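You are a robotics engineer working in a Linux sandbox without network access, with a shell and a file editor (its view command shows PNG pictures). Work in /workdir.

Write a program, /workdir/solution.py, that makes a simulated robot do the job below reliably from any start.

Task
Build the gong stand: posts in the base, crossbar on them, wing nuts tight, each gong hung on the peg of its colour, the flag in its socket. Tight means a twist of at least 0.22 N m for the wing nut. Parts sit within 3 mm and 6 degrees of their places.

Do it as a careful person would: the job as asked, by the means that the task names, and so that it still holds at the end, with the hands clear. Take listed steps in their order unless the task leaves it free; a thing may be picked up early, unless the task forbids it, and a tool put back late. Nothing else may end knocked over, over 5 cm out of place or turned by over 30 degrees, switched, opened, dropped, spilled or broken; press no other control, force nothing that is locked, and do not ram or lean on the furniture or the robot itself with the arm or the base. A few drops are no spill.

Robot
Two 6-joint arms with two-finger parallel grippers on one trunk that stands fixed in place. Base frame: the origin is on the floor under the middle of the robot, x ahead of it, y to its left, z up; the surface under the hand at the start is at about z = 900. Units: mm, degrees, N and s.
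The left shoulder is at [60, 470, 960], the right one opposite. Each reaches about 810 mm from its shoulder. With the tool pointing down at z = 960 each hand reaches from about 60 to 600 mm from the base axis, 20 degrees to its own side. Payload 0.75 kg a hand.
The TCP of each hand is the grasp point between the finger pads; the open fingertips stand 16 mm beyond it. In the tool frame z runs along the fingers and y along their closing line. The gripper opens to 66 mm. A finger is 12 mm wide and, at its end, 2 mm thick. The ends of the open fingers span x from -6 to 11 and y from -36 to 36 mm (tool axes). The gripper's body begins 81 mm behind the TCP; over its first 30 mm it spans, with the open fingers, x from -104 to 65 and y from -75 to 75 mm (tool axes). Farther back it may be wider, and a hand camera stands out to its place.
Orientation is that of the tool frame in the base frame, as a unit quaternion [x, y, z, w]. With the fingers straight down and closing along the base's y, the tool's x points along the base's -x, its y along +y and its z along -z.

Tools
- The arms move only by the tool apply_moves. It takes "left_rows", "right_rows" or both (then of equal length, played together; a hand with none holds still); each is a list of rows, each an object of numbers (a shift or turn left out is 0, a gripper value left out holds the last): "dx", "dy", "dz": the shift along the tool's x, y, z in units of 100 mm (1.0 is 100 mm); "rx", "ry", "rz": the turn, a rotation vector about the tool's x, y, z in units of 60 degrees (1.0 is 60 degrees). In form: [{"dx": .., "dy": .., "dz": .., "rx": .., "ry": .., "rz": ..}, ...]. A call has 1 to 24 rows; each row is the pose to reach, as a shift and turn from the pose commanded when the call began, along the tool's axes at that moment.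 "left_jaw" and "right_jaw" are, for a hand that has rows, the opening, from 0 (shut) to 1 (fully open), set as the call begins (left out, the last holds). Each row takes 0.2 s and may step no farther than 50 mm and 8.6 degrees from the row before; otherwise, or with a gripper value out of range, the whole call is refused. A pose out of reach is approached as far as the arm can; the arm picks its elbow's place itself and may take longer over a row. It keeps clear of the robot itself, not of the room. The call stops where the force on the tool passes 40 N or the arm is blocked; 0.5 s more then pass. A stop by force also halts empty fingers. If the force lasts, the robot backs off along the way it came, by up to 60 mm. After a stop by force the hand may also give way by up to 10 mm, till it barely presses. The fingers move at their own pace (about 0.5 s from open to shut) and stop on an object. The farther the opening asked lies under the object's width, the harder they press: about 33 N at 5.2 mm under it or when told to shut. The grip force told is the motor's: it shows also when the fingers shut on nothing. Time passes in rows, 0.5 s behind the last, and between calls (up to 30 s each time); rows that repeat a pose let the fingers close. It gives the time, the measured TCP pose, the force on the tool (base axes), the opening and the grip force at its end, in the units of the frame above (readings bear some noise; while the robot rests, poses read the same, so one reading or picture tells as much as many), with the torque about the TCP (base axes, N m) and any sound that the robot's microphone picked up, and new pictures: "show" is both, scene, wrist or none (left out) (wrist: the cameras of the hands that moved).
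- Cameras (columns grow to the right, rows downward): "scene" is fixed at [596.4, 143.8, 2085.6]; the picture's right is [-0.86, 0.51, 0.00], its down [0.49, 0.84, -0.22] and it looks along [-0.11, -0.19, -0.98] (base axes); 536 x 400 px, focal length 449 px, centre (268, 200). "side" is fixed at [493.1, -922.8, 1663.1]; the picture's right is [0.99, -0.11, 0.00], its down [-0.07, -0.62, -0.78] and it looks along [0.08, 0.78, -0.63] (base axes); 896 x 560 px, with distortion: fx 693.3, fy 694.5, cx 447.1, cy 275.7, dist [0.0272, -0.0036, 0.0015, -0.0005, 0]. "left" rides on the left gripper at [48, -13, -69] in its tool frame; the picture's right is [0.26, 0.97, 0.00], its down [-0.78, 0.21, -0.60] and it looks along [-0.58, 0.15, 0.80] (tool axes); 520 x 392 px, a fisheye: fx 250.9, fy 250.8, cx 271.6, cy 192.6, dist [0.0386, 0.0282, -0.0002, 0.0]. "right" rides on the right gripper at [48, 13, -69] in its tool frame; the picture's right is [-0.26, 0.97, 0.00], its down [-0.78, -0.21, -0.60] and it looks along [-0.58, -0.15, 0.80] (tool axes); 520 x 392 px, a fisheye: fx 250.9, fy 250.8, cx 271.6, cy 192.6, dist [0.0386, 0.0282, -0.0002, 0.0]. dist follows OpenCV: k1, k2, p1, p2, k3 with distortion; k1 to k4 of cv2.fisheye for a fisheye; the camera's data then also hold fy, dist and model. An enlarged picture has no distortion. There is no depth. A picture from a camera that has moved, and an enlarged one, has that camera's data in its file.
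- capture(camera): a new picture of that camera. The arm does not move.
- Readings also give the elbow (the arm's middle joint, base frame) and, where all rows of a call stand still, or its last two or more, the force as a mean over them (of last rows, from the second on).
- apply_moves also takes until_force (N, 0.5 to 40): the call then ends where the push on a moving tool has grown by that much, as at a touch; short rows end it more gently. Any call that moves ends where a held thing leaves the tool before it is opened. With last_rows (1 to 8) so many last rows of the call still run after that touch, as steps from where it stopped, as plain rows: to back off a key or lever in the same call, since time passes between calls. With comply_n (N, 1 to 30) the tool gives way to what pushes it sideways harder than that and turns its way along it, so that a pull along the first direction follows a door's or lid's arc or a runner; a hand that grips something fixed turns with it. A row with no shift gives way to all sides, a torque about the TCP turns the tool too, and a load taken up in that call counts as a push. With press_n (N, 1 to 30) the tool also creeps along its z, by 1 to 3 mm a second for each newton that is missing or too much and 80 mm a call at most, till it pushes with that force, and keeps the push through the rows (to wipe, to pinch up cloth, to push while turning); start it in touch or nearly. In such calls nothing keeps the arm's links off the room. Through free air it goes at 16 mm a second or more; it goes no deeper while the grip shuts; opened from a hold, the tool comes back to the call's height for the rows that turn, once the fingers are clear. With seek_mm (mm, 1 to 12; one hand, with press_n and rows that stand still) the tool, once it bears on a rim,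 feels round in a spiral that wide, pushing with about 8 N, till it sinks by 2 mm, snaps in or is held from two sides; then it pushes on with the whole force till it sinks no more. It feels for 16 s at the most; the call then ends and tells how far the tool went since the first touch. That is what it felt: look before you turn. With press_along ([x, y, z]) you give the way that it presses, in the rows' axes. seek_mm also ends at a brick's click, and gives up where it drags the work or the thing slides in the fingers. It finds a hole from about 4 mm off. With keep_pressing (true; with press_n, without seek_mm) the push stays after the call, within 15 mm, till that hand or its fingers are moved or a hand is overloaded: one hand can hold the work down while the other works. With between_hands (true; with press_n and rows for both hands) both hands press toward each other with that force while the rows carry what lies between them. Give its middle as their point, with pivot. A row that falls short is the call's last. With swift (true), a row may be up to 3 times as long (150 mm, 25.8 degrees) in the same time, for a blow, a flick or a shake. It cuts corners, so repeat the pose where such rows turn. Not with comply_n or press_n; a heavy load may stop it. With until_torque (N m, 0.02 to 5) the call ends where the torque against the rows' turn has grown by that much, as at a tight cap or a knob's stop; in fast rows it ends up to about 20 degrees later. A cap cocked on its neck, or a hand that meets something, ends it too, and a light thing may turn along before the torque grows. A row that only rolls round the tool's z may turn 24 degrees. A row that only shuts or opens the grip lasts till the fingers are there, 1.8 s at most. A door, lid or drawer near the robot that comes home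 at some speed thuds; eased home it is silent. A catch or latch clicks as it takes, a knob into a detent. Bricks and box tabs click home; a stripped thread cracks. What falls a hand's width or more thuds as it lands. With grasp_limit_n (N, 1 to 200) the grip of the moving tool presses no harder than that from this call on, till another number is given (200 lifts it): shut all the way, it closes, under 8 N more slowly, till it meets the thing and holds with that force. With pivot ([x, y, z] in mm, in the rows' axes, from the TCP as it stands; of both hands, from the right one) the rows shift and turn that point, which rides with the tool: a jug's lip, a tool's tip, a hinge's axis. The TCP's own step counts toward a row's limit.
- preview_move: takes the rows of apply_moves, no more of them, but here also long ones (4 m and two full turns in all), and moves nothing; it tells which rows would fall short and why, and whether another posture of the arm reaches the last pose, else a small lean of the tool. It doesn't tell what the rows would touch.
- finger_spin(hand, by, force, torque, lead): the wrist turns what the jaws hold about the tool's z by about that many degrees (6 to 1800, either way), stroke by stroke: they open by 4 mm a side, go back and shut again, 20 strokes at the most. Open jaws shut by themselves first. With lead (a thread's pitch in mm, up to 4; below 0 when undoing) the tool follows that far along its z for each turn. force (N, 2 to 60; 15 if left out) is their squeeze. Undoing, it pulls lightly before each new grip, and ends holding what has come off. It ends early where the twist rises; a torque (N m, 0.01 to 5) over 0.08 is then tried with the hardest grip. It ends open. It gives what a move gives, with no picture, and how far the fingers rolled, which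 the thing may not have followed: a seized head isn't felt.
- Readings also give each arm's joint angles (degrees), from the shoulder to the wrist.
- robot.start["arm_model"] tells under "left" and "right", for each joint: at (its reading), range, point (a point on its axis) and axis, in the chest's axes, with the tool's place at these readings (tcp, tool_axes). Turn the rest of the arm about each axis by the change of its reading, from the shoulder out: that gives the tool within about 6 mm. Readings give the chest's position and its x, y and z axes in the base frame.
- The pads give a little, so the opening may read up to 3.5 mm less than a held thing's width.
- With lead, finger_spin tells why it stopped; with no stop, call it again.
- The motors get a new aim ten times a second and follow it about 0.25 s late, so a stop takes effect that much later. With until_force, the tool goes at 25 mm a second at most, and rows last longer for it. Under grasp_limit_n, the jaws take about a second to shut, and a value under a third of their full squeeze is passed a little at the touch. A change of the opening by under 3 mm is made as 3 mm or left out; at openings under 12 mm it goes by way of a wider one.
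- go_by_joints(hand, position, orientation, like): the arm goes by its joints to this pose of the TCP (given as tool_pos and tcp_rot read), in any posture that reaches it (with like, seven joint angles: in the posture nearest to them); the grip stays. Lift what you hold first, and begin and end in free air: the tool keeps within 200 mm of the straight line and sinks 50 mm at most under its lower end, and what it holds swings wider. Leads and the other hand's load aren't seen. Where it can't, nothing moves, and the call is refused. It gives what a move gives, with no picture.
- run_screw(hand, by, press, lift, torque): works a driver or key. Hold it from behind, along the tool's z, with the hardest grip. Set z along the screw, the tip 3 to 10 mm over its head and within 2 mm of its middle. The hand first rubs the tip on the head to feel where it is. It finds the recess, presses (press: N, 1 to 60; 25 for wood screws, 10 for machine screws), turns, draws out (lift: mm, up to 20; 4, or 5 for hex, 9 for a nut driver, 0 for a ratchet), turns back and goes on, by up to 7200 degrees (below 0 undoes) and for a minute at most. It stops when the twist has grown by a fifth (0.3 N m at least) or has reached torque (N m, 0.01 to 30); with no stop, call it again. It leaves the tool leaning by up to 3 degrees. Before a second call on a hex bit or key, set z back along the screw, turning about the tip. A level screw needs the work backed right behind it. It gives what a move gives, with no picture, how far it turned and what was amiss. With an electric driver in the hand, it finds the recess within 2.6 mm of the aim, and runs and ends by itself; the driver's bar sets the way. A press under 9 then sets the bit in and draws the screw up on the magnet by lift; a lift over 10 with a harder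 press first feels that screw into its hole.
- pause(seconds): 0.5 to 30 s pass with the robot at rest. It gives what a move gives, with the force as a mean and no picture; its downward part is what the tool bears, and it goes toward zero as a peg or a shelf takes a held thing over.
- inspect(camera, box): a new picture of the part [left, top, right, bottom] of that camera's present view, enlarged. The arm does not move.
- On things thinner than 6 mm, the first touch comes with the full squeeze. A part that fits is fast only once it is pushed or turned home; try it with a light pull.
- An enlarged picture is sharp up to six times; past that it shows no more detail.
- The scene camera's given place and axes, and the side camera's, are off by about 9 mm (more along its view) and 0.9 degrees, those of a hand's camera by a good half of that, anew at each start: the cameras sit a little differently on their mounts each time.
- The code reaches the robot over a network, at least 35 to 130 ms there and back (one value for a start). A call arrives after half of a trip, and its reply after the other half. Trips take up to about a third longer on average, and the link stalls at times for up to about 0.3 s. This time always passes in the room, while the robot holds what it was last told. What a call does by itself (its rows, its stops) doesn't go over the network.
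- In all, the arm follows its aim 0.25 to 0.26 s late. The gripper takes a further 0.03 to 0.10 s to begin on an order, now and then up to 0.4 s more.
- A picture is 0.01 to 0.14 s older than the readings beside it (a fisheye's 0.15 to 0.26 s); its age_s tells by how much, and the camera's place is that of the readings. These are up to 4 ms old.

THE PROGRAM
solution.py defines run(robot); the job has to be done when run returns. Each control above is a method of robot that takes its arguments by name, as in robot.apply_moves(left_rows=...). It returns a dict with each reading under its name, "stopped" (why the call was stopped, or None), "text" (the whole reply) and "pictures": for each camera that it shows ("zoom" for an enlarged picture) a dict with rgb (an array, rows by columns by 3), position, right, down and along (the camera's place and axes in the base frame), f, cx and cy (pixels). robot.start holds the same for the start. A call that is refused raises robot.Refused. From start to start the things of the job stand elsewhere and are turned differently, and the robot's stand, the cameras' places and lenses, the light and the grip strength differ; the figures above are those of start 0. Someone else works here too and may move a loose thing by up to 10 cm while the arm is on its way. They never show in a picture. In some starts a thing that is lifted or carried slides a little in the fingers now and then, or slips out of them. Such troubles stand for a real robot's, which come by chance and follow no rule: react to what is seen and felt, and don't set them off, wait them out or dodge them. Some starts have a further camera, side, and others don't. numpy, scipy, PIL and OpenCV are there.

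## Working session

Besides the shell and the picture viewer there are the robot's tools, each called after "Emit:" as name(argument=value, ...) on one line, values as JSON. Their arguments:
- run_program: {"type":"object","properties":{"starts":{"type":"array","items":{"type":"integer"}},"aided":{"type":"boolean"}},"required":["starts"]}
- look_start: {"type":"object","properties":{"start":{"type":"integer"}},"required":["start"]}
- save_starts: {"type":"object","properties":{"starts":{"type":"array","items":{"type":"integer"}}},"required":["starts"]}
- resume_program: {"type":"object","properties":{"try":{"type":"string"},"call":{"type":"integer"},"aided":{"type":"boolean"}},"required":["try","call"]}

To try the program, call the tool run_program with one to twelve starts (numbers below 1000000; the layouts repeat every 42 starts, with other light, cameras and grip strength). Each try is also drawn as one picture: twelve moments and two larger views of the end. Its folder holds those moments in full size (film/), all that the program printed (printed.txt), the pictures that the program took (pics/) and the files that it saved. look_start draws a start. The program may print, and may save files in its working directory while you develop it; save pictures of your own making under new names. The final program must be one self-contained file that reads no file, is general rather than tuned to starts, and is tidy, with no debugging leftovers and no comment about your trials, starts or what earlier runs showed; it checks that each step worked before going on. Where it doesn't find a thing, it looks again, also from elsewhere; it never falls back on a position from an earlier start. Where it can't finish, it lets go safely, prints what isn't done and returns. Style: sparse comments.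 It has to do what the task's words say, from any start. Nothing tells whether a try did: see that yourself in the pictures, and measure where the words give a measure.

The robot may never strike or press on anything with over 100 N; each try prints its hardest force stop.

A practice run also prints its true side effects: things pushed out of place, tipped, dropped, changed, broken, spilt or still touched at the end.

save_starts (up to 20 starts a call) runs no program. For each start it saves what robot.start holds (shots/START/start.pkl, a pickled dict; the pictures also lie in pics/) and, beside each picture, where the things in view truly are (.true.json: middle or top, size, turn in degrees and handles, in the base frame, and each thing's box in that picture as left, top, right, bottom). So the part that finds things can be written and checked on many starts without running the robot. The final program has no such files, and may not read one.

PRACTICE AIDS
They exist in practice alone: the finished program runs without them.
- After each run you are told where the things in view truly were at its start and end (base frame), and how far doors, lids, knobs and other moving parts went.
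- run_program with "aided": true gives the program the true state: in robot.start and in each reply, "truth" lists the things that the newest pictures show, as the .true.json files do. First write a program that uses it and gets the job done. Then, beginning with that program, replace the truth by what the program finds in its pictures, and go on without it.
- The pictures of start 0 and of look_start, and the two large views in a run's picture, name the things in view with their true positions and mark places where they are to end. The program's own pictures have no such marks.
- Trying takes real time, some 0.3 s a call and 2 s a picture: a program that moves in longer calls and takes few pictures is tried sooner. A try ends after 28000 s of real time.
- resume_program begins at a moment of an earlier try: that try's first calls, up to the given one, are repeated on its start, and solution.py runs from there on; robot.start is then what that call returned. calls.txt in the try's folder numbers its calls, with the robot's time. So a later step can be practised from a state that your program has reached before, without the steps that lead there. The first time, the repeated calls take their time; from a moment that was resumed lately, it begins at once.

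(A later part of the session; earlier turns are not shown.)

View /workdir/pics/a.png

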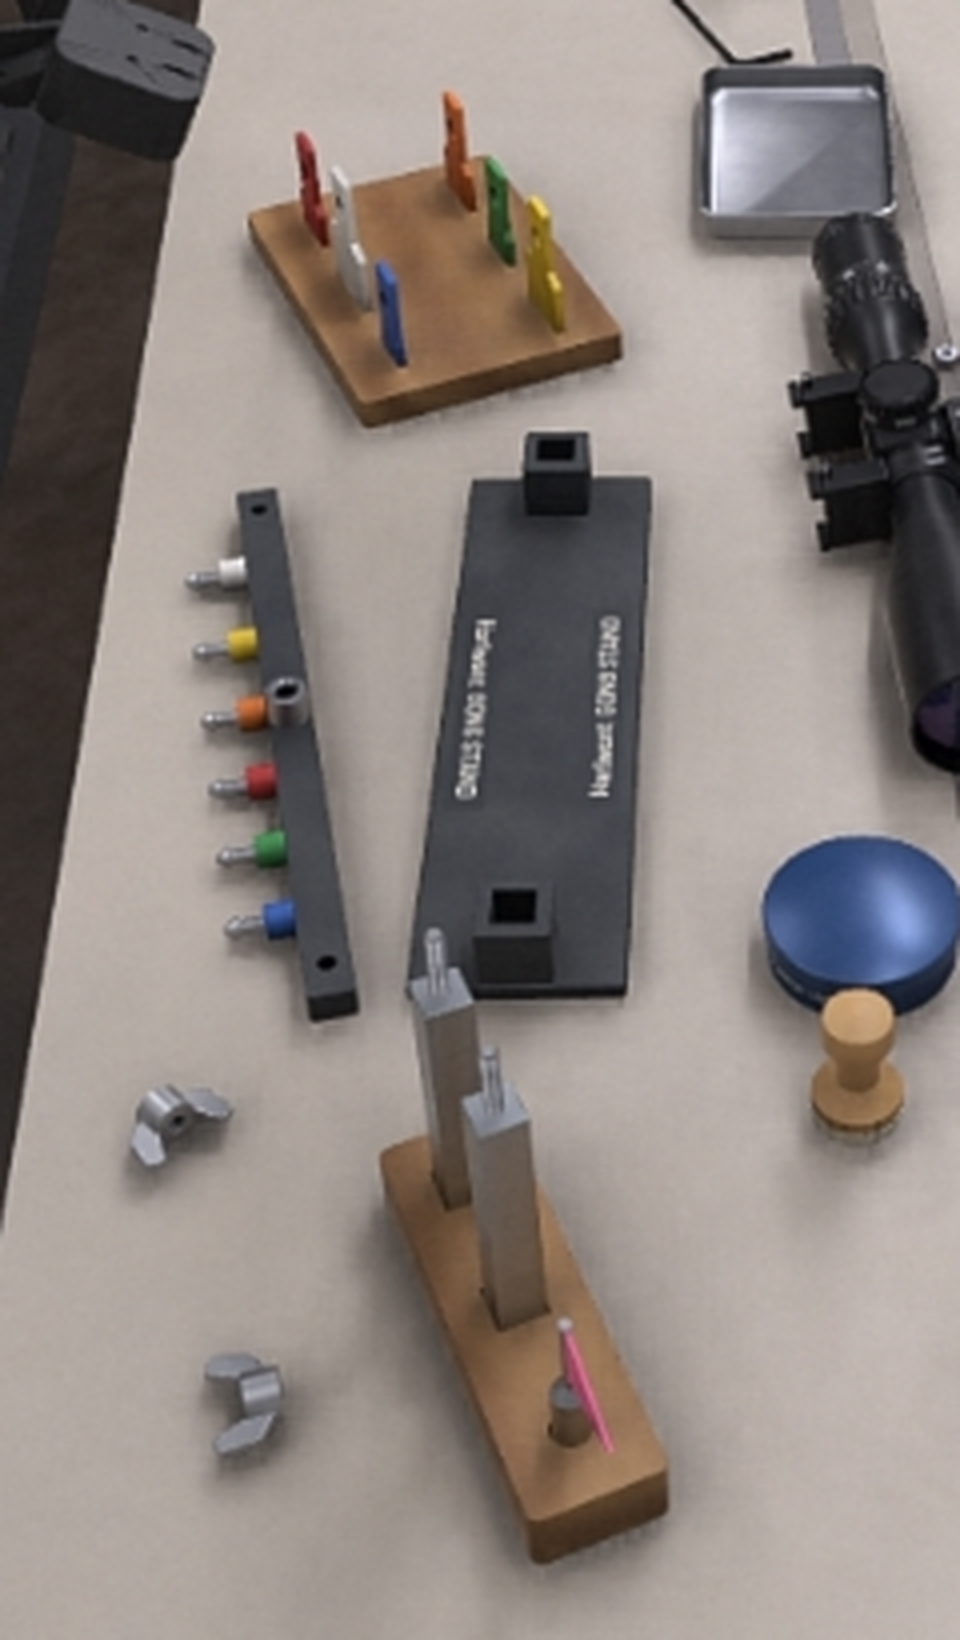

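View /workdir/pics/b.png

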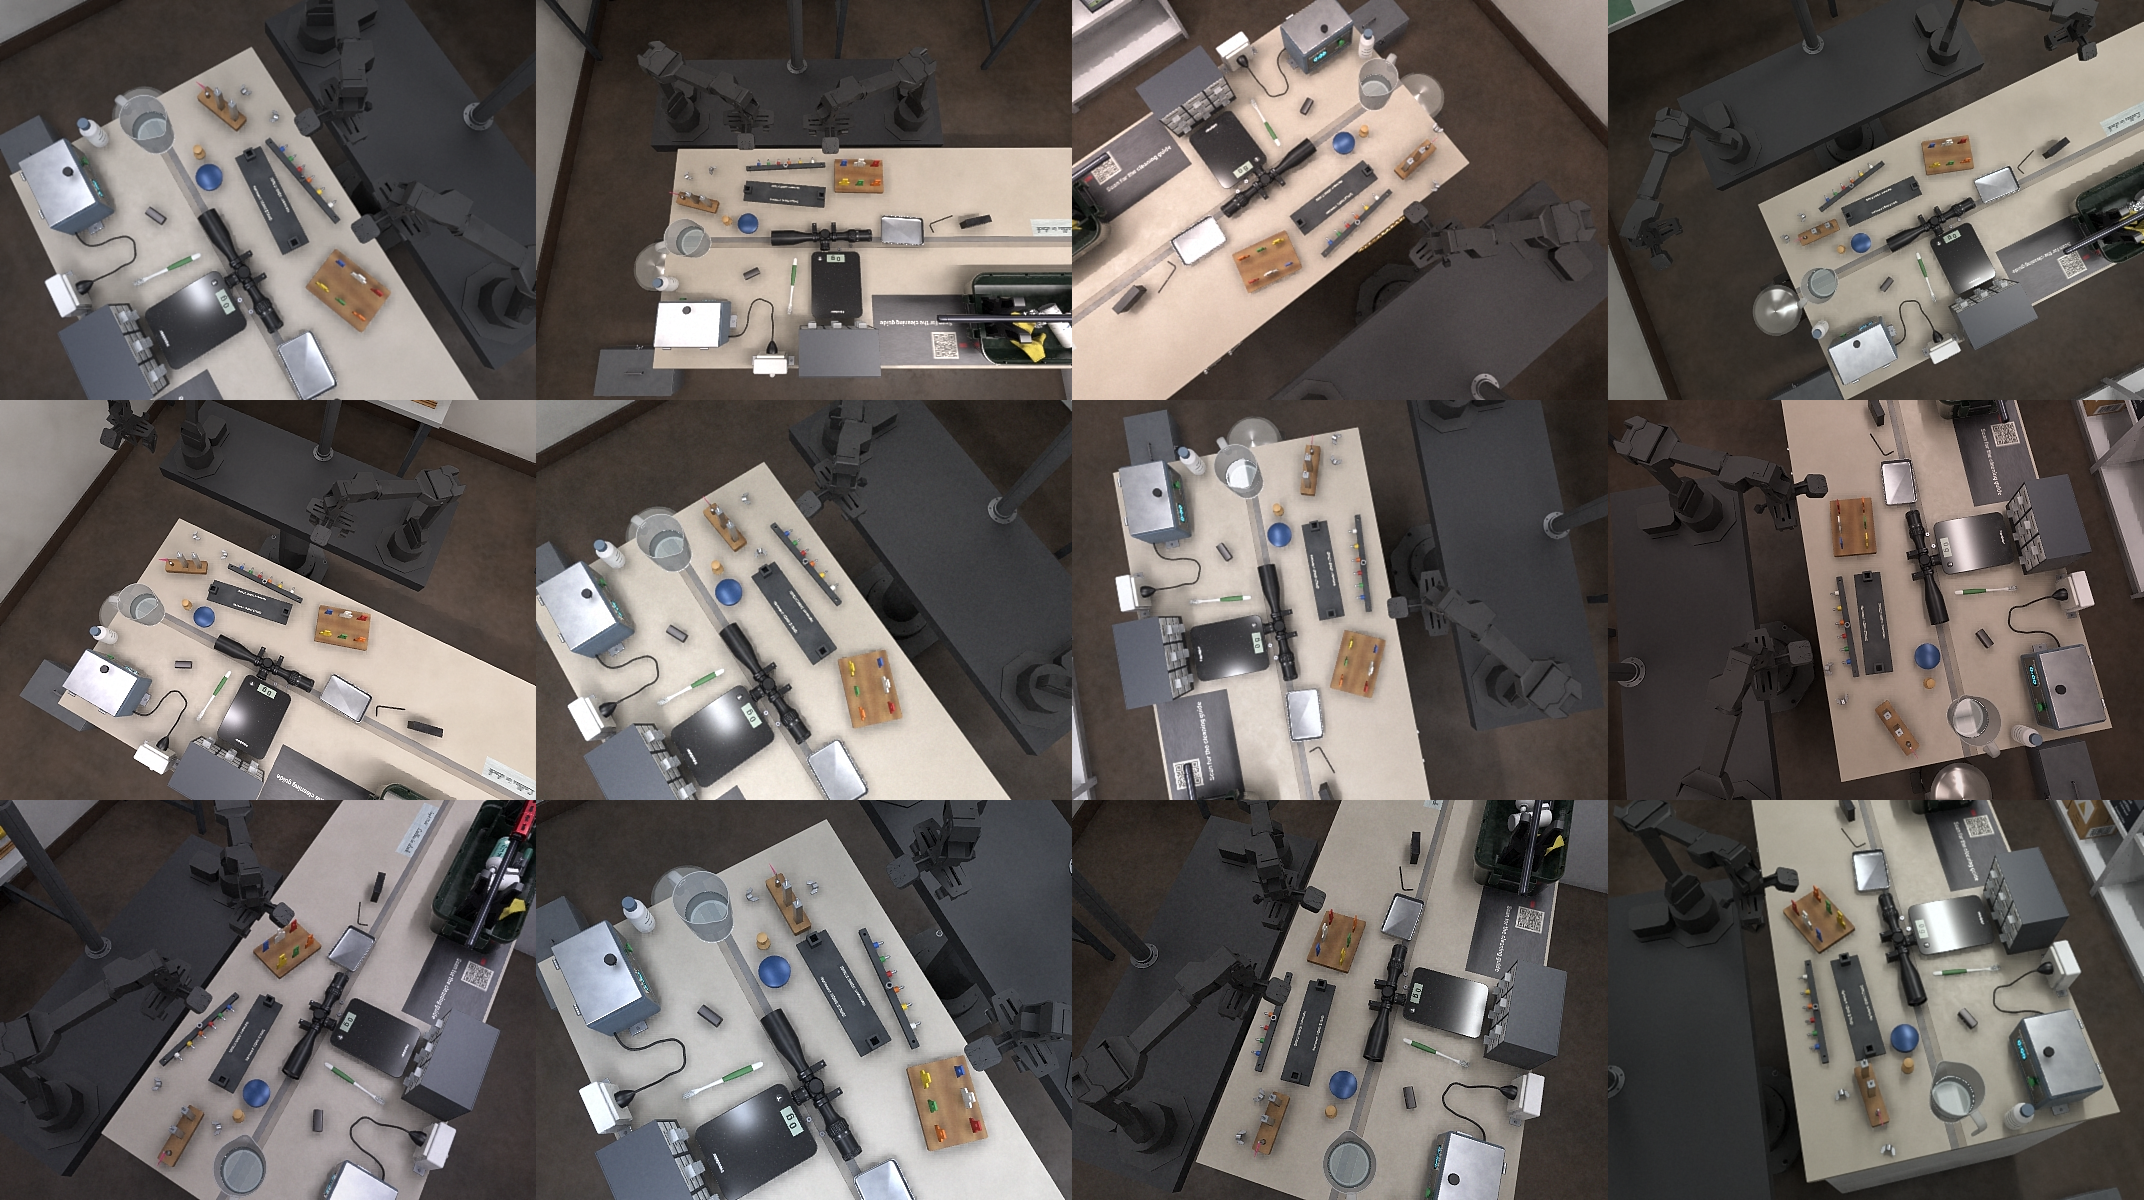

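```bash
mkdir -p /workdir/dev; cd /workdir; cat > solution.py <<'EOF'
import numpy as np, pickle, time, os, sys
def run(robot):
    print(os.getcwd(), os.listdir('.'), sys.version)
    print([a for a in dir(robot) if not a.startswith('_')])
    tr = robot.start['truth']
    print(type(tr), tr if not isinstance(tr, list) else tr[:2])
    out = {}
    boxes = {'nut1': (265,415,305,450), 'nut2': (280,485,320,520), 'posts': (330,375,400,470), 'flag': (355,465,415,525),
             'bar1': (275,265,345,335), 'bar2': (275,335,345,410), 'g1': (300,170,390,250), 'sock': (340,355,410,405)}
    for k, b in boxes.items():
        t = time.time(); c = time.process_time()
        r = robot.inspect(camera='side', box=list(b))
        p = r['pictures']['zoom']
        print(k, time.time()-t, time.process_time()-c, {a:(v.shape if a=='rgb' else v) for a,v in p.items()}, r.get('t'), r['text'][:300])
        out[k] = p
    r = robot.inspect(camera='left', box=[230,160,380,280])
    p = r['pictures']['zoom']
    print({a:(v.shape if a=='rgb' else v) for a,v in p.items()}, r.keys(), r['text'])
    r = robot.capture(camera='left')
    print(r.keys(), r['text'])
    r = robot.apply_moves(left_rows=[{'dz':0.1},{'dz':0.2}], show='wrist')
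    print(r.keys(), r['text'])
    r = robot.pause(seconds=1)
    print(r['text'])
    r = robot.preview_move(left_rows=[{'dx':-5.0}])
    print(r)
    pickle.dump(out, open('z.pkl','wb'))
EOF
```

```text
(no output)
```

Emit:
run_program(starts=[0], aided=true)

```text
start 0: the program ran to its end; ended at 4 s after 13 calls; force stops 0; side effects: none; picture: runs/003_start0/film.png
truly, at the start (base frame, mm): gong stand base middle [459.0, -84.0, 917.0], turned -94.0 degrees; square post middle [431.0, -331.0, 974.0], turned -71.0 degrees; square post middle [447.0, -378.0, 974.0], turned -71.0 degrees; white gong middle [376.0, 212.0, 942.0], turned -69.0 degrees; yellow gong middle [467.0, 184.0, 940.0], turned -69.0 degrees; orange gong middle [426.0, 293.0, 938.0], turned -69.0 degrees; red gong middle [355.0, 266.0, 936.0], turned -69.0 degrees; green gong middle [447.0, 238.0, 935.0], turned -69.0 degrees; blue gong middle [396.0, 157.0, 933.0], turned -69.0 degrees; crossbar middle [347.0, -89.0, 914.0], turned -81.0 degrees; wind flag middle [469.0, -441.0, 942.0], turned -71.0 degrees; wing nut middle [362.0, -395.0, 908.0], turned -79.0 degrees; wing nut middle [331.0, -284.0, 908.0], turned 41.0 degrees; slotted gong holder middle [411.0, 225.0, 908.0], turned -69.0 degrees; post holder middle [447.0, -378.0, 912.0], turned -71.0 degrees; wax tin lid middle [575.0, -220.0, 919.0], turned -90.0 degrees
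truly, at the end (base frame, mm): gong stand base middle [459.0, -84.0, 917.0], turned -94.0 degrees; square post middle [431.0, -331.0, 974.0], turned -71.0 degrees; square post middle [447.0, -378.0, 974.0], turned -71.0 degrees; white gong middle [376.0, 212.0, 942.0], turned -69.0 degrees; yellow gong middle [467.0, 184.0, 940.0], turned -69.0 degrees; orange gong middle [426.0, 293.0, 938.0], turned -69.0 degrees; red gong middle [355.0, 266.0, 936.0], turned -69.0 degrees; green gong middle [447.0, 238.0, 935.0], turned -69.0 degrees; blue gong middle [396.0, 157.0, 933.0], turned -69.0 degrees; crossbar middle [347.0, -89.0, 914.0], turned -81.0 degrees; wind flag middle [469.0, -441.0, 942.0], turned -71.0 degrees; wing nut middle [362.0, -395.0, 908.0], turned -79.0 degrees; wing nut middle [331.0, -284.0, 908.0], turned 41.0 degrees; slotted gong holder middle [411.0, 225.0, 908.0], turned -69.0 degrees; post holder middle [447.0, -378.0, 912.0], turned -71.0 degrees; wax tin lid middle [575.0, -220.0, 919.0], turned -90.0 degrees
re reaches the last pose from here)', 'left hand would fall short': 'row 1 (row 1: joint 5 at its end (1 is at the shoulder); short by 345.0 mm and 0.0 degrees; no clear posture reaches the last pose from here)', 'truth': [{'name': 'gong stand base', 'centre': [459.0, -84.0, 917.0], 'size': [300.0, 80.0, 34.0], 'yaw': -94.0, 'tilt': 0, 'foot_top_z': [900.0, 934.0]}, {'name': 'square post', 'centre': [431.0, -331.0, 974.0], 'size': [16.0, 16.0, 138.0], 'yaw': -71.0, 'tilt': 0, 'foot_top_z': [905.0, 1043.0]}, {'name': 'square post', 'centre': [447.0, -378.0, 974.0], 'size': [16.0, 16.0, 138.0], 'yaw': -71.0, 'tilt': 0, 'foot_top_z': [905.0, 1043.0]}, {'name': 'white gong', 'centre': [376.0, 212.0, 942.0], 'size': [42.0, 4.0, 75.0], 'yaw':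 -69.0, 'tilt': 0, 'foot_top_z': [905.0, 980.0]}, {'name': 'yellow gong', 'centre': [467.0, 184.0, 940.0], 'size': [38.0, 4.0, 71.0], 'yaw': -69.0, 'tilt': 0, 'foot_top_z': [905.0, 976.0]}, {'name': 'orange gong', 'centre': [426.0, 293.0, 938.0], 'size': [34.0, 4.0, 67.0], 'yaw': -69.0, 'tilt': 0, 'foot_top_z': [905.0, 972.0]}, {'name': 'red gong', 'centre': [355.0, 266.0, 936.0], 'size': [30.0, 4.0, 63.0], 'yaw': -69.0, 'tilt': 0, 'foot_top_z': [905.0, 968.0]}, {'name': 'green gong', 'centre': [447.0, 238.0, 935.0], 'size': [27.0, 4.0, 60.0], 'yaw': -69.0, 'tilt': 0, 'foot_top_z': [905.0, 965.0]}, {'name': 'blue gong', 'centre': [396.0, 157.0, 933.0], 'size': [24.0, 4.0, 57.0], 'yaw': -69.0, 'tilt': 0, 'foot_top_z': [905.0, 962.0]}, {'name': 'crossbar', 'centre': [347.0, -89.0, 914.0], 'size': [300.0, 44.0, 28.0], 'yaw': -81.0, 'tilt': 0, 'foot_top_z': [900.0, 928.0]}, {'name': 'wind flag', 'centre': [469.0, -441.0, 942.0], 'size': [42.0, 12.0, 75.0], 'yaw': -71.0, 'tilt': 2, 'foot_top_z': [904.0, 980.0]}, {'name': 'wing nut', 'centre': [362.0, -395.0, 908.0], 'size': [36.0, 17.0, 23.0], 'yaw': -79.0, 'tilt': 90, 'foot_top_z': [900.0, 917.0]}, {'name': 'wing nut', 'centre': [331.0, -284.0, 908.0], 'size': [36.0, 17.0, 23.0], 'yaw': 41.0, 'tilt': 90, 'foot_top_z': [900.0, 917.0]}, {'name': 'slotted gong holder', 'centre': [411.0, 225.0, 908.0], 'size': [180.0, 130.0, 16.0], 'yaw': -69.0, 'tilt': 0, 'foot_top_z': [900.0, 916.0]}, {'name': 'post holder', 'centre': [447.0, -378.0, 912.0], 'size': [150.0, 45.0, 24.0], 'yaw': -71.0, 'tilt': 0, 'foot_top_z': [900.0, 924.0]}, {'name': 'wax tin lid', 'centre': [575.0, -220.0, 919.0], 'size': [74.0, 74.0, 8.0], 'yaw': -90.0, 'tilt': 0, 'foot_top_z': [915.0, 923.0]}], 'pictures': {}}
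```

```bash
cd /workdir; ls -R runs | head -70; cut -c1-900 runs/003_start0/printed.txt; cat runs/003_start0/calls.txt
```

```text
runs:
003_start0

runs/003_start0:
calls.txt
film
film.png
pics
printed.txt
solution.py
z.pkl

runs/003_start0/film:
00_0s.png
01_0s.png
02_0s.png
03_0s.png
04_0s.png
05_0s.png
06_4s.png
07_4s.png
08_4s.png
09_4s.png
10_4s.png
11_4s.png

runs/003_start0/pics:
000_left.json
000_left.png
000_right.json
000_right.png
000_scene.json
000_scene.png
000_side.json
000_side.png
001_zoom.json
001_zoom.png
002_zoom.json
002_zoom.png
003_zoom.json
003_zoom.png
004_zoom.json
004_zoom.png
005_zoom.json
005_zoom.png
006_zoom.json
006_zoom.png
007_zoom.json
007_zoom.png
008_zoom.json
008_zoom.png
009_zoom.json
009_zoom.png
010_left.json
010_left.png
011_left.json
011_left.png
/workdir/runs/003_start0 ['.link', 'solution.py', 'printed.txt', 'pics'] 3.13.15 (main, Aug  5 2026, 12:25:43) [GCC 15.3.0]
['Refused', 'start']
<class 'list'> [{'name': 'gong stand base', 'centre': [459.0, -84.0, 917.0], 'size': [300.0, 80.0, 34.0], 'yaw': -94.0, 'tilt': 0, 'foot_top_z': [900.0, 934.0]}, {'name': 'square post', 'centre': [431.0, -331.0, 974.0], 'size': [16.0, 16.0, 138.0], 'yaw': -71.0, 'tilt': 0, 'foot_top_z': [905.0, 1043.0]}]
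nut1 0.9136819839477539 0.022131669999999992 {'position': array([ 493.1, -922.8, 1663.1]), 'right': array([ 0.9943, -0.1064,  0.    ]), 'down': array([-0.0666, -0.6226, -0.7797]), 'along': array([ 0.0829,  0.7753, -0.6261]), 'f': 10965.4, 'cx': 3001.5, 'cy': -2183.8, 'age_s': 0.102, 'rgb': (563, 896, 3)} None 15.82 times; it has an f, cx and cy of its own
nut2 0.801182746887207 0.020596489999999995 {'position': array([ 493.1, -922.8, 1663.1]), 'right': array([ 0.9943, -0.1064,  0.    ]), 'down': array([-0.0666, -0.6226, -0.7797]), 'along': array([ 0.0829,  0.7753, -0.6261]), 'f': 10965.4, 'cx': 2761.5, 'cy': -3278.2, 'age_s': 0.078, 'rgb': (563, 896, 3)} None 15.82 times; it has an f, cx and cy of its own
posts 0.8723230361938477 0.020366000000000023 {'position': array([ 493.1, -922.8, 1663.1]), 'right': array([ 0.9943, -0.1064,  0.    ]), 'down': array([-0.0666, -0.6226, -0.7797]), 'along': array([ 0.0829,  0.7753, -0.6261]), 'f': 4137.9, 'cx': 936.7, 'cy': -590.3, 'age_s': 0.055, 'rgb': (563, 896, 3)} None 5.97 times; it has an f, cx and cy of its own
flag 0.7277398109436035 0.023836770000000007 {'position': array([ 493.1, -922.8, 1663.1]), 'right': array([ 0.9943, -0.1064,  0.    ]), 'down': array([-0.0666, -0.6226, -0.7797]), 'along': array([ 0.0829,  0.7753, -0.6261]), 'f': 6573.3, 'cx': 1034.1, 'cy': -1784.8, 'age_s': 0.098, 'rgb': (563, 896, 3)} None 9.48 times; it has an f, cx and cy of its own
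bar1 0.6990437507629395 0.024042070000000026 {'position': array([ 493.1, -922.8, 1663.1]), 'right': array([ 0.9943, -0.1064,  0.    ]), 'down': array([-0.0666, -0.6226, -0.7797]), 'along': array([ 0.0829,  0.7753, -0.6261]), 'f': 5590.7, 'cx': 1551.4, 'cy': 86.7, 'age_s': 0.075, 'rgb': (563, 896, 3)} None 8.06 times; it has an f, cx and cy of its own
bar2 0.7049252986907959 0.02398821000000001 {'position': array([ 493.1, -922.8, 1663.1]), 'right': array([ 0.9943, -0.1064,  0.    ]), 'down': array([-0.0666, -0.6226, -0.7797]), 'along': array([ 0.0829,  0.7753, -0.6261]), 'f': 5227.3, 'cx': 1478.8, 'cy': -444.9, 'age_s': 0.062, 'rgb': (563, 896, 3)} None 7.54 times; it has an f, cx and cy of its own
g1 0.6826651096343994 0.02246216000000001 {'position': array([ 493.1, -922.8, 1663.1]), 'right': array([ 0.9943, -0.1064,  0.    ]), 'down': array([-0.0666, -0.6226, -0.7797]), 'along': array([ 0.0829,  0.7753, -0.6261]), 'f': 4888.3, 'cx': 1166.9, 'cy': 744.0, 'age_s': 0.105, 'rgb': (563, 896, 3)} None 7.05 times; it has an f, cx and cy of its own
sock 0.7030293941497803 0.021705589999999997 {'position': array([ 493.1, -922.8, 1663.1]), 'right': array([ 0.9943, -0.1064,  0.    ]), 'down': array([-0.0666, -0.6226, -0.7797]), 'along': array([ 0.0829,  0.7753, -0.6261]), 'f': 7832.5, 'cx': 1261.2, 'cy': -892.4, 'age_s': 0.081, 'rgb': (563, 896, 3)} None 11.30 times; it has an f, cx and cy of its own
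{'position': array([ 218. ,  102.9, 1178.9]), 'right': array([-0.2527,  0.9672,  0.0229]), 'down': array([0.7844, 0.191 , 0.5901]), 'along': array([ 0.5664,  0.167 , -0.807 ]), 'f': 802.8, 'cx': 139.1, 'cy': 161.8, 'age_s': 0.208, 'rgb': (520, 520, 3)} dict_keys(['stopped', 'text', '3.20 times; it has an f, cx and cy of its own', 'truth', 'pictures']) 3.20 times; it has an f, cx and cy of its own
dict_keys(['stopped', 'text', 'taken', 'truth', 'pictures']) taken
dict_keys(['stopped', 'text', 't', 'left_tool_pos', 'left_tcp_rot', 'left_wrist_force', 'left_wrist_torque', 'left_width', 'left_finger_force', 'left_joint angles', 'left_elbow', 'right_tool_pos', 'right_tcp_rot', 'right_wrist_force', 'right_wrist_torque', 'right_width', 'right_finger_force', 'right_joint angles', 'right_elbow', "left joints allow a turn about the tool's z of", 'chest position', 'chest axes', 'truth', 'pictures']) t: 2.1
left_tool_pos: [266.6, 114.7, 1084.5]
left_tcp_rot: [0.002, 1.0, 0.014, -0.009]
left_wrist_force: [1.2, -3.2, 1.3]
left_wrist_torque: [-0.01, 0.0, 0.0]
left_width: 66.0
left_finger_force: 0.0
left_joint angles: [59.8, 12.0, 0.0, 69.7, 0.1, 100.2, 59.6]
left_elbow: [121.1, 365.9, 1240.9]
right_tool_pos: [262.5, -121.5, 1109.0]
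right_tcp_rot: [-0.002, 1.0, -0.009, -0.004]
right_wrist_force: [-0.4, -0.3, -0.7]
right_wrist_torque: [0.02, -0.02, 0.01]
right_width: 66.0
right_finger_force: 0.0
right_joint angles: [59.9, 10.6, 0.0, 66.9, -0.1, 103.6, 59.6]
right_elbow: [116.8, -371.0, 1244.2]
left joints allow a turn about the tool's z of: [230.0, -110.0]
chest position: [-0.0, -0.2, 959.9]
chest axes: [[1.0, 0.0, 0.0], [0.0, 1.0, 0.0], [0.0, 0.0, 1.0]]
t: 3.7
left_tool_pos: [266.5, 114.9, 1084.4]
left_tcp_rot: [0.002, 1.0, 0.014, -0.009]
left_wrist_force: [1.4, -2.1, 1.9]
left_mean force: [1.6, -2.76, 1.24]
left_wrist_torque: [0.02, 0.02, 0.0]
left_width: 66.0
left_finger_force: 0.0
left_joint angles: [59.8, 11.9, 0.0, 69.8, 0.1, 100.1, 59.6]
left_elbow: [121.1, 365.9, 1240.9]
right_tool_pos: [262.5, -121.5, 1109.0]
right_tcp_rot: [-0.002, 1.0, -0.009, -0.004]
right_wrist_force: [-0.3, -1.3, -0.2]
right_mean force: [-0.56, -0.6, -0.26]
right_wrist_torque: [0.0, -0.02, -0.02]
right_width: 66.0
right_finger_force: 0.0
right_joint angles: [59.9, 10.6, 0.0, 66.8, -0.1, 103.6, 59.6]
right_elbow: [116.8, -371.0, 1244.2]
chest position: [-0.0, -0.2, 959.9]
chest axes: [[1.0, 0.0, 0.0], [0.0, 1.0, 0.0], [0.0, 0.0, 1.0]]
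{'stopped': None, 'text': 'left hand would fall short: row 1 (row 1: joint 5 at its end (1 is at the shoulder); short by 345.0 mm and 0.0 degrees; no clear posture reaches the last pose from here)', 'left hand would fall short': 'row 1 (row 1: joint 5 at its end (1 is at the shoulder); short by 345.0 mm and 0.0 degrees; no clear posture reaches the last pose from here)', 'truth': [{'name': 'gong stand base', 'centre': [459.0, -84.0, 917.0], 'size': [300.0, 80.0, 34.0], 'yaw': -94.0, 'tilt': 0, 'foot_top_z': [900.0, 934.0]}, {'name': 'square post', 'centre': [431.0, -331.0, 974.0], 'size': [16.0, 16.0, 138.0], 'yaw': -71.0, 'tilt': 0, 'foot_top_z': [905.0, 1043.0]}, {'name': 'square post', 'centre': [447.0, -378.0, 974.0], 'size': [16.0, 16.0, 138.0], 'yaw': -71.0, 'tilt': 0, 'foot_top_z': [905.0, 1043.0]}, {'name': 'white gong', 'centre': [376.0, 212.0, 942.0], 'size': [42.0, 4.0, 75.0],
1 0.1 s inspect
2 0.2 s inspect
3 0.3 s inspect
4 0.4 s inspect
5 0.5 s inspect
6 0.7 s inspect
7 0.8 s inspect
8 0.9 s inspect
9 1.0 s inspect
10 1.1 s capture
11 2.1 s apply_moves
12 3.7 s pause
13 3.8 s preview_move
```

```bash
cd /workdir; cat > dev/mont.py <<'EOF'
import sys
from PIL import Image, ImageDraw
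# usage: mont.py out cols width files...
out, cols, w = sys.argv[1], int(sys.argv[2]), int(sys.argv[3])
ims=[Image.open(f).convert('RGB') for f in sys.argv[4:]]
ims=[m.resize((w,int(m.height*w/m.width)),Image.LANCZOS) for m in ims]
h=max(m.height for m in ims)
rows=(len(ims)+cols-1)//cols
W=Image.new('RGB',(w*cols,h*rows))
for i,m in enumerate(ims):
    d=ImageDraw.Draw(m); d.text((2,2),sys.argv[4+i].split('/')[-1],fill=(255,255,0))
    W.paste(m,((i%cols)*w,(i//cols)*h))
W.save(out)
EOF
python3 dev/mont.py pics/a.png 2 896 runs/003_start0/pics/00[1-8]_zoom.png
```

```text
(no output)
```

View /workdir/pics/a.png

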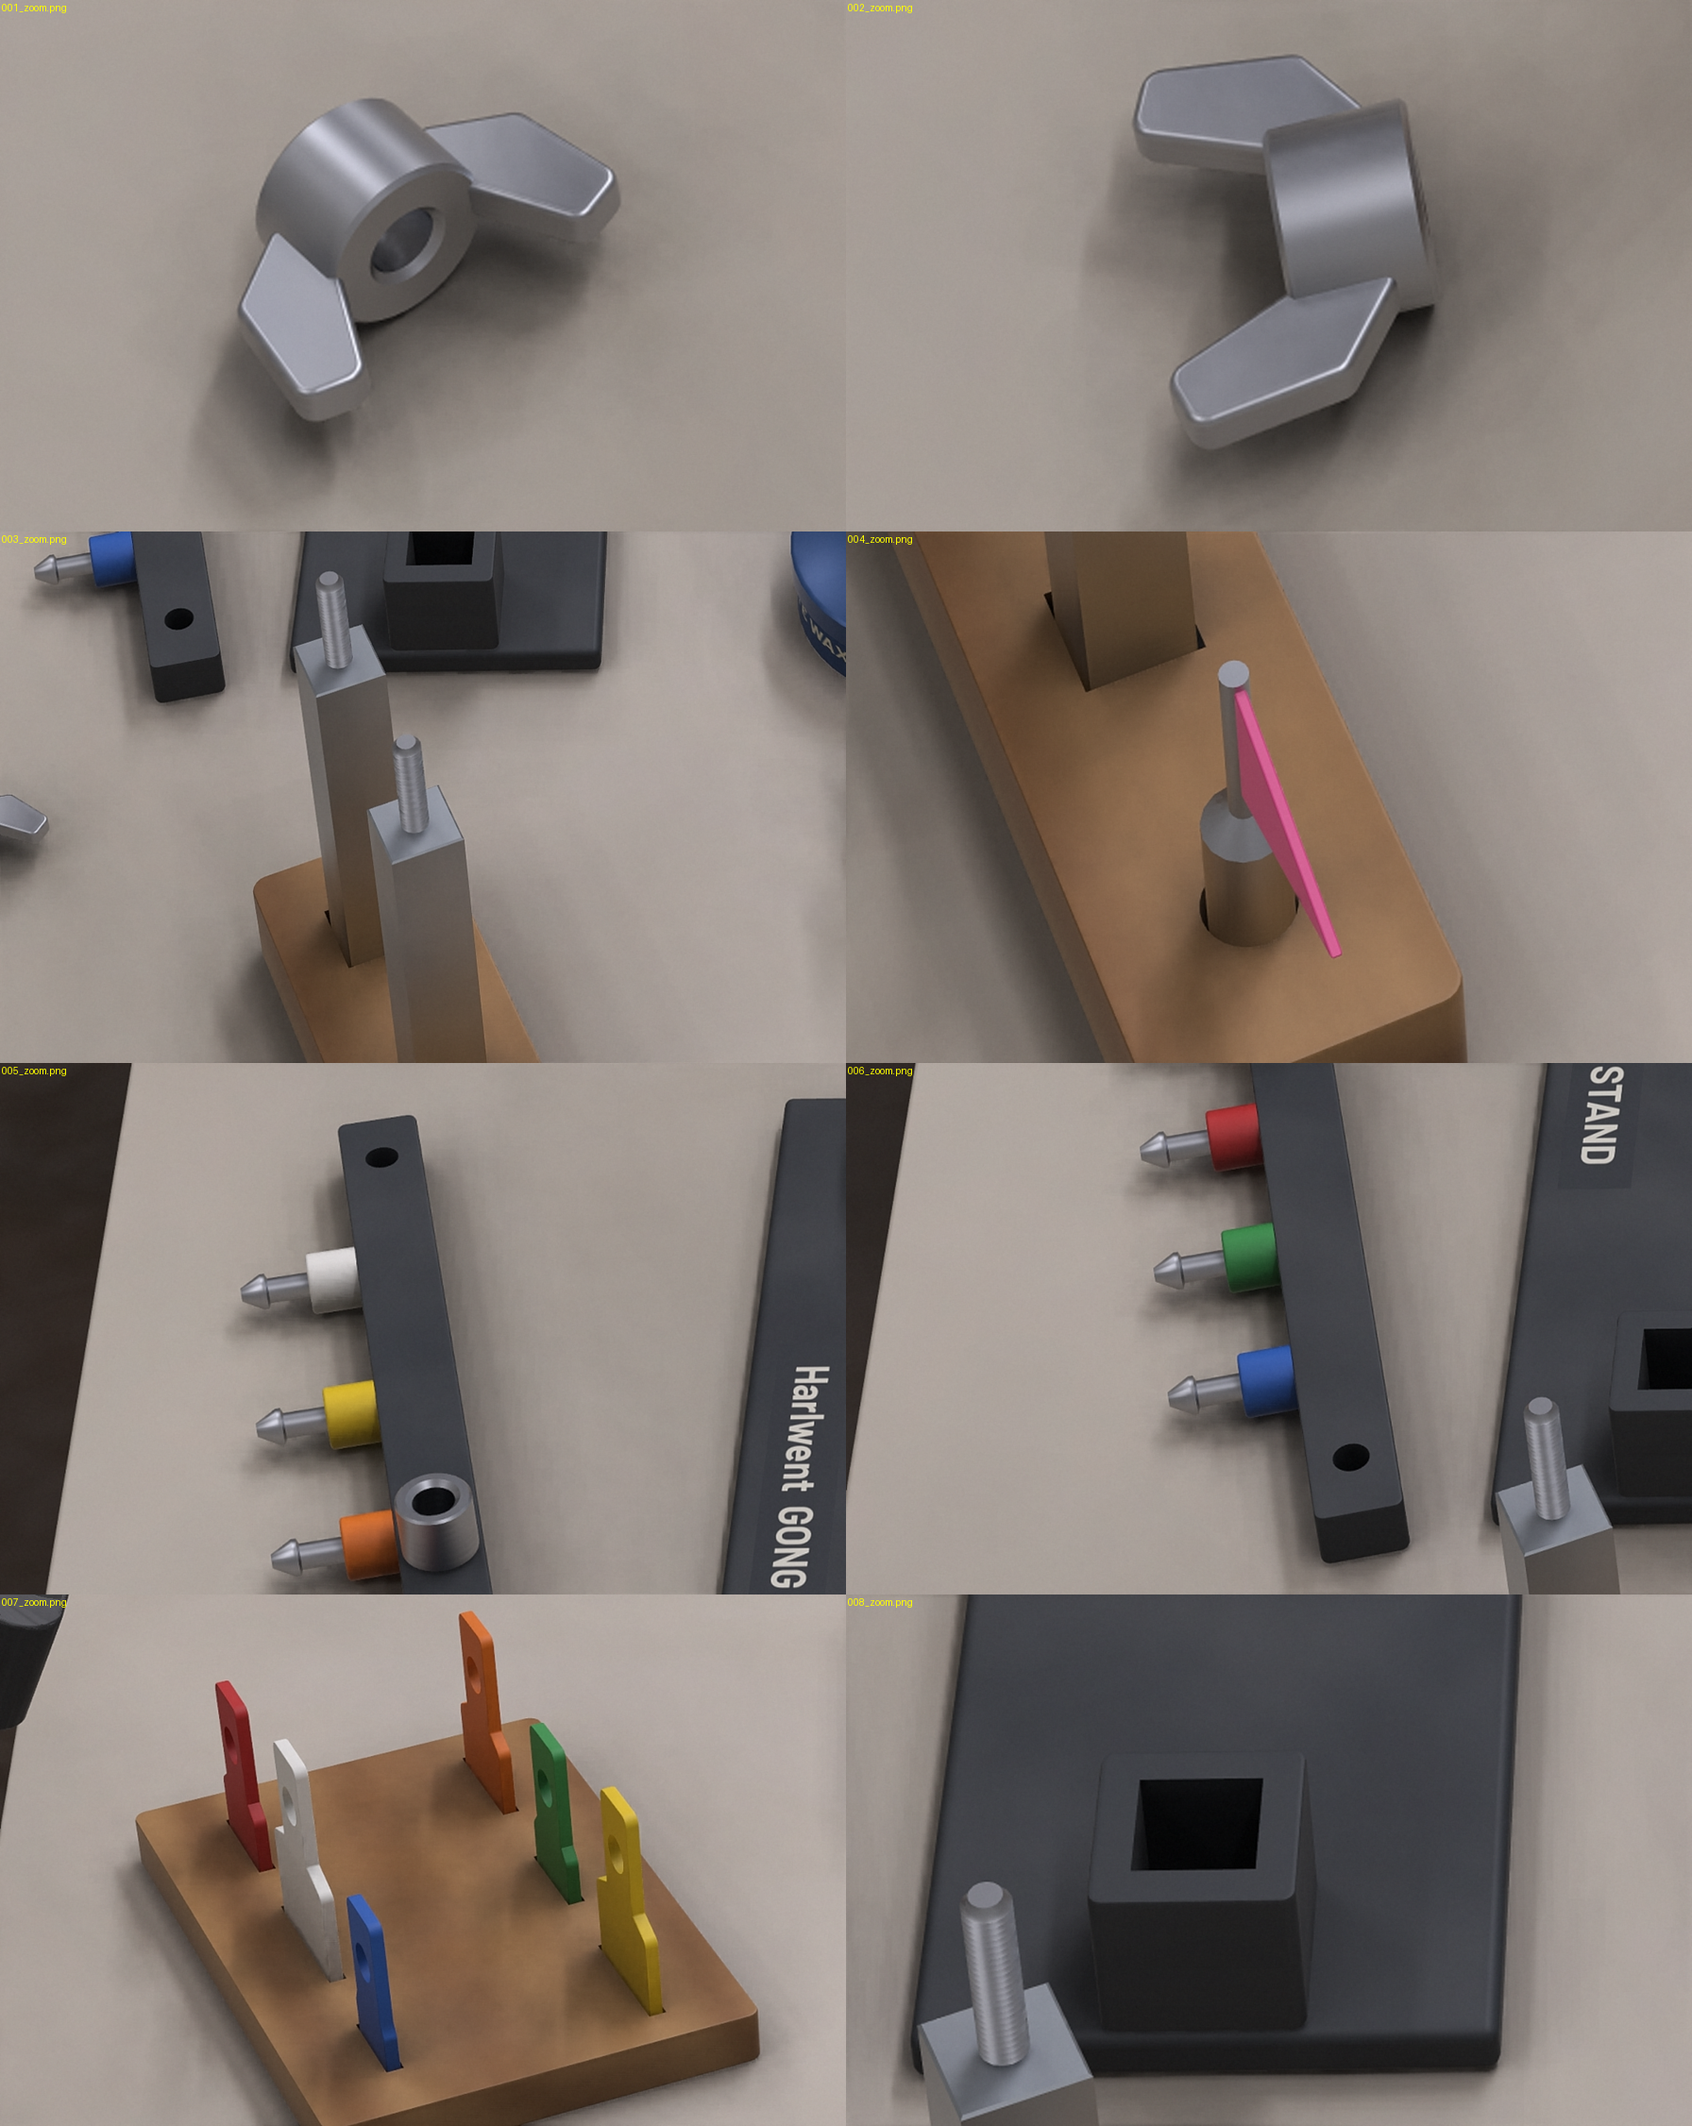

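```bash
cd /workdir; cat > dev/probe_lib.py <<'EOF'
import numpy as np, pickle, time
from scipy.spatial.transform import Rotation as Rot
LOG=[]
def Rz(a): return Rot.from_euler('z',a,degrees=True).as_matrix()
def Ry(a): return Rot.from_euler('y',a,degrees=True).as_matrix()
def Rx(a): return Rot.from_euler('x',a,degrees=True).as_matrix()
DOWN=np.diag([-1.,1,-1])
class H:
    def __init__(s,robot,name):
        s.r=robot; s.n=name; s.last=robot.start
        s.cp=np.array(s.last[name+'_tool_pos']); s.cR=Rot.from_quat(s.last[name+'_tcp_rot']).as_matrix()
    def rec(s,r,tag,**k):
        s.last=r
        d={a:b for a,b in r.items() if a not in('pictures','text')}
        d.update(tag=tag,hand=s.n,cp=s.cp.copy(),cR=s.cR.copy(),**k); LOG.append(d)
        if r.get('stopped'): print(tag,'STOP',r['stopped'])
    def joint(s,p,R,tag='j'):
        r=s.r.go_by_joints(hand=s.n,position=[float(x) for x in p],orientation=[float(x) for x in Rot.from_matrix(R).as_quat()])
        s.cp=np.array(p,float); s.cR=R.copy(); s.rec(r,tag); return r
    def go(s,p,R=None,tag='m',step=30,ang=7,hold=0,jaw=None,**k):
        R=s.cR if R is None else R
        p=np.array(p,float)
        while True:
            d=s.cR.T@(p-s.cp); w=Rot.from_matrix(s.cR.T@R).as_rotvec(degrees=True)
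            n=max(1,int(np.ceil(max(np.linalg.norm(d)/step,np.linalg.norm(w)/ang))))
            m=min(n,24-hold)
            rows=[dict(zip(('dx','dy','dz','rx','ry','rz'),map(float,np.r_[d/100,w/60]*min(i+1,m)/n))) for i in range(m+hold)]
            kw={s.n+'_rows':rows}
            if jaw is not None: kw[s.n+'_jaw']=jaw
            r=s.r.apply_moves(**kw,**k)
            s.cp=s.cp+s.cR@d*m/n; s.cR=s.cR@Rot.from_rotvec(w*m/n,degrees=True).as_matrix()
            s.rec(r,tag)
            if m==n or r.get('stopped'): return r
    def pic(s,box=None,cam=None):
        cam=cam or s.n
        if box is None: p=s.r.capture(camera=cam)['pictures'][cam]
        else: p=s.r.inspect(camera=cam,box=[float(b) for b in box])['pictures']['zoom']
        LOG[-1].setdefault('pics',[]).append((cam,box,p)); return p
def save(name='log.pkl'): pickle.dump(LOG,open(name,'wb'))
EOF
cat > dev/p2.py <<'EOF'
def run(robot):
    L=H(robot,'left'); R=H(robot,'right')
    L.joint([300,600,1150],DOWN)
    r=R.joint([450,-150,1050],DOWN); print(r['text'])
    r=robot.pause(seconds=2); R.rec(r,'pause')
    p0=R.cp.copy()
    for ax in range(3):
        e=np.eye(3)[ax]
        for v in list(range(2,21,2))+list(range(18,-21,-2))+list(range(-18,1,2)):
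            R.go(p0+e*v,tag='s%d'%ax)
    for ax,f in enumerate((Rx,Ry,Rz)):
        for v in list(np.arange(.5,4.1,.5))+list(np.arange(3.5,-4.1,-.5))+list(np.arange(-3.5,.1,.5)):
            R.go(p0,f(v)@DOWN,tag='r%d'%ax)
    rng=np.random.default_rng(0)
    for i in range(40):
        p=np.array([rng.uniform(280,580),rng.uniform(-430,100),rng.uniform(1090,1200)])
        R.go(p,Rz(rng.uniform(-60,60))@Rx(rng.uniform(-20,20))@Ry(rng.uniform(-30,20))@DOWN,tag='big')
        R.rec(robot.pause(seconds=1),'bigp')
    save()
EOF
cat dev/probe_lib.py dev/p2.py > solution.py
```

```text
(no output)
```

Emit:
run_program(starts=[0])

```text
start 0: the program ran to its end; ended at 345 s after 299 calls; force stops 0; side effects: none; picture: runs/004_start0/film.png
truly, at the start (base frame, mm): gong stand base middle [459.0, -84.0, 917.0], turned -94.0 degrees; square post middle [431.0, -331.0, 974.0], turned -71.0 degrees; square post middle [447.0, -378.0, 974.0], turned -71.0 degrees; white gong middle [376.0, 212.0, 942.0], turned -69.0 degrees; yellow gong middle [467.0, 184.0, 940.0], turned -69.0 degrees; orange gong middle [426.0, 293.0, 938.0], turned -69.0 degrees; red gong middle [355.0, 266.0, 936.0], turned -69.0 degrees; green gong middle [447.0, 238.0, 935.0], turned -69.0 degrees; blue gong middle [396.0, 157.0, 933.0], turned -69.0 degrees; crossbar middle [347.0, -89.0, 914.0], turned -81.0 degrees; wind flag middle [469.0, -441.0, 942.0], turned -71.0 degrees; wing nut middle [362.0, -395.0, 908.0], turned -79.0 degrees; wing nut middle [331.0, -284.0, 908.0], turned 41.0 degrees; slotted gong holder middle [411.0, 225.0, 908.0], turned -69.0 degrees; post holder middle [447.0, -378.0, 912.0], turned -71.0 degrees; wax tin lid middle [575.0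, -220.0, 919.0], turned -90.0 degrees
truly, at the end (base frame, mm): gong stand base middle [459.0, -84.0, 917.0], turned -94.0 degrees; square post middle [426.0, -311.0, 974.0], turned -100.0 degrees; square post middle [417.0, -368.0, 974.0], turned -100.0 degrees; white gong middle [376.0, 212.0, 942.0], turned -69.0 degrees; yellow gong middle [467.0, 184.0, 940.0], turned -69.0 degrees; orange gong middle [426.0, 293.0, 938.0], turned -69.0 degrees; red gong middle [355.0, 266.0, 936.0], turned -69.0 degrees; green gong middle [447.0, 238.0, 935.0], turned -69.0 degrees; blue gong middle [396.0, 157.0, 933.0], turned -69.0 degrees; crossbar middle [347.0, -89.0, 914.0], turned -81.0 degrees; wind flag middle [410.0, -429.0, 939.0], turned -89.0 degrees; wing nut middle [362.0, -395.0, 908.0], turned -79.0 degrees; wing nut middle [331.0, -284.0, 908.0], turned 41.0 degrees; post holder middle [418.0, -361.0, 912.0], turned -100.0 degrees; empty rifle magazine middle [575.0, 585.0, 927.0], turned -78.0 degrees; hex key middle [575.0, 480.0, 902.0], turned -70.0 degrees
t: 3.9
left_tool_pos: [303.8, 600.7, 1144.7]
left_tcp_rot: [-0.001, 1.0, -0.004, -0.009]
left_wrist_force: [1.4, 0.8, 1.2]
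left_wrist_torque: [0.02, 0.0, 0.06]
left_width: 66.0
left_finger_force: 0.0
left_joint angles: [-28.1, -12.9, 0.0, 87.7, -0.1, 106.4, -28.1]
left_elbow: [52.0, 466.1, 1266.0]
right_tool_pos: [449.2, -152.8, 1040.8]
right_tcp_rot: [0.003, 1.0, -0.009, -0.01]
right_wrist_force: [-2.9, -3.1, -1.2]
right_wrist_torque: [-0.04, 0.02, 0.02]
right_width: 66.0
right_finger_force: 0.1
right_joint angles: [39.2, 33.1, 0.0, 45.1, -0.1, 103.4, 39.5]
right_elbow: [226.0, -335.1, 1179.0]
chest position: [-0.0, -0.2, 959.9]
chest axes: [[1.0, 0.0, 0.0], [0.0, 1.0, 0.0], [0.0, 0.0, 1.0]]
```

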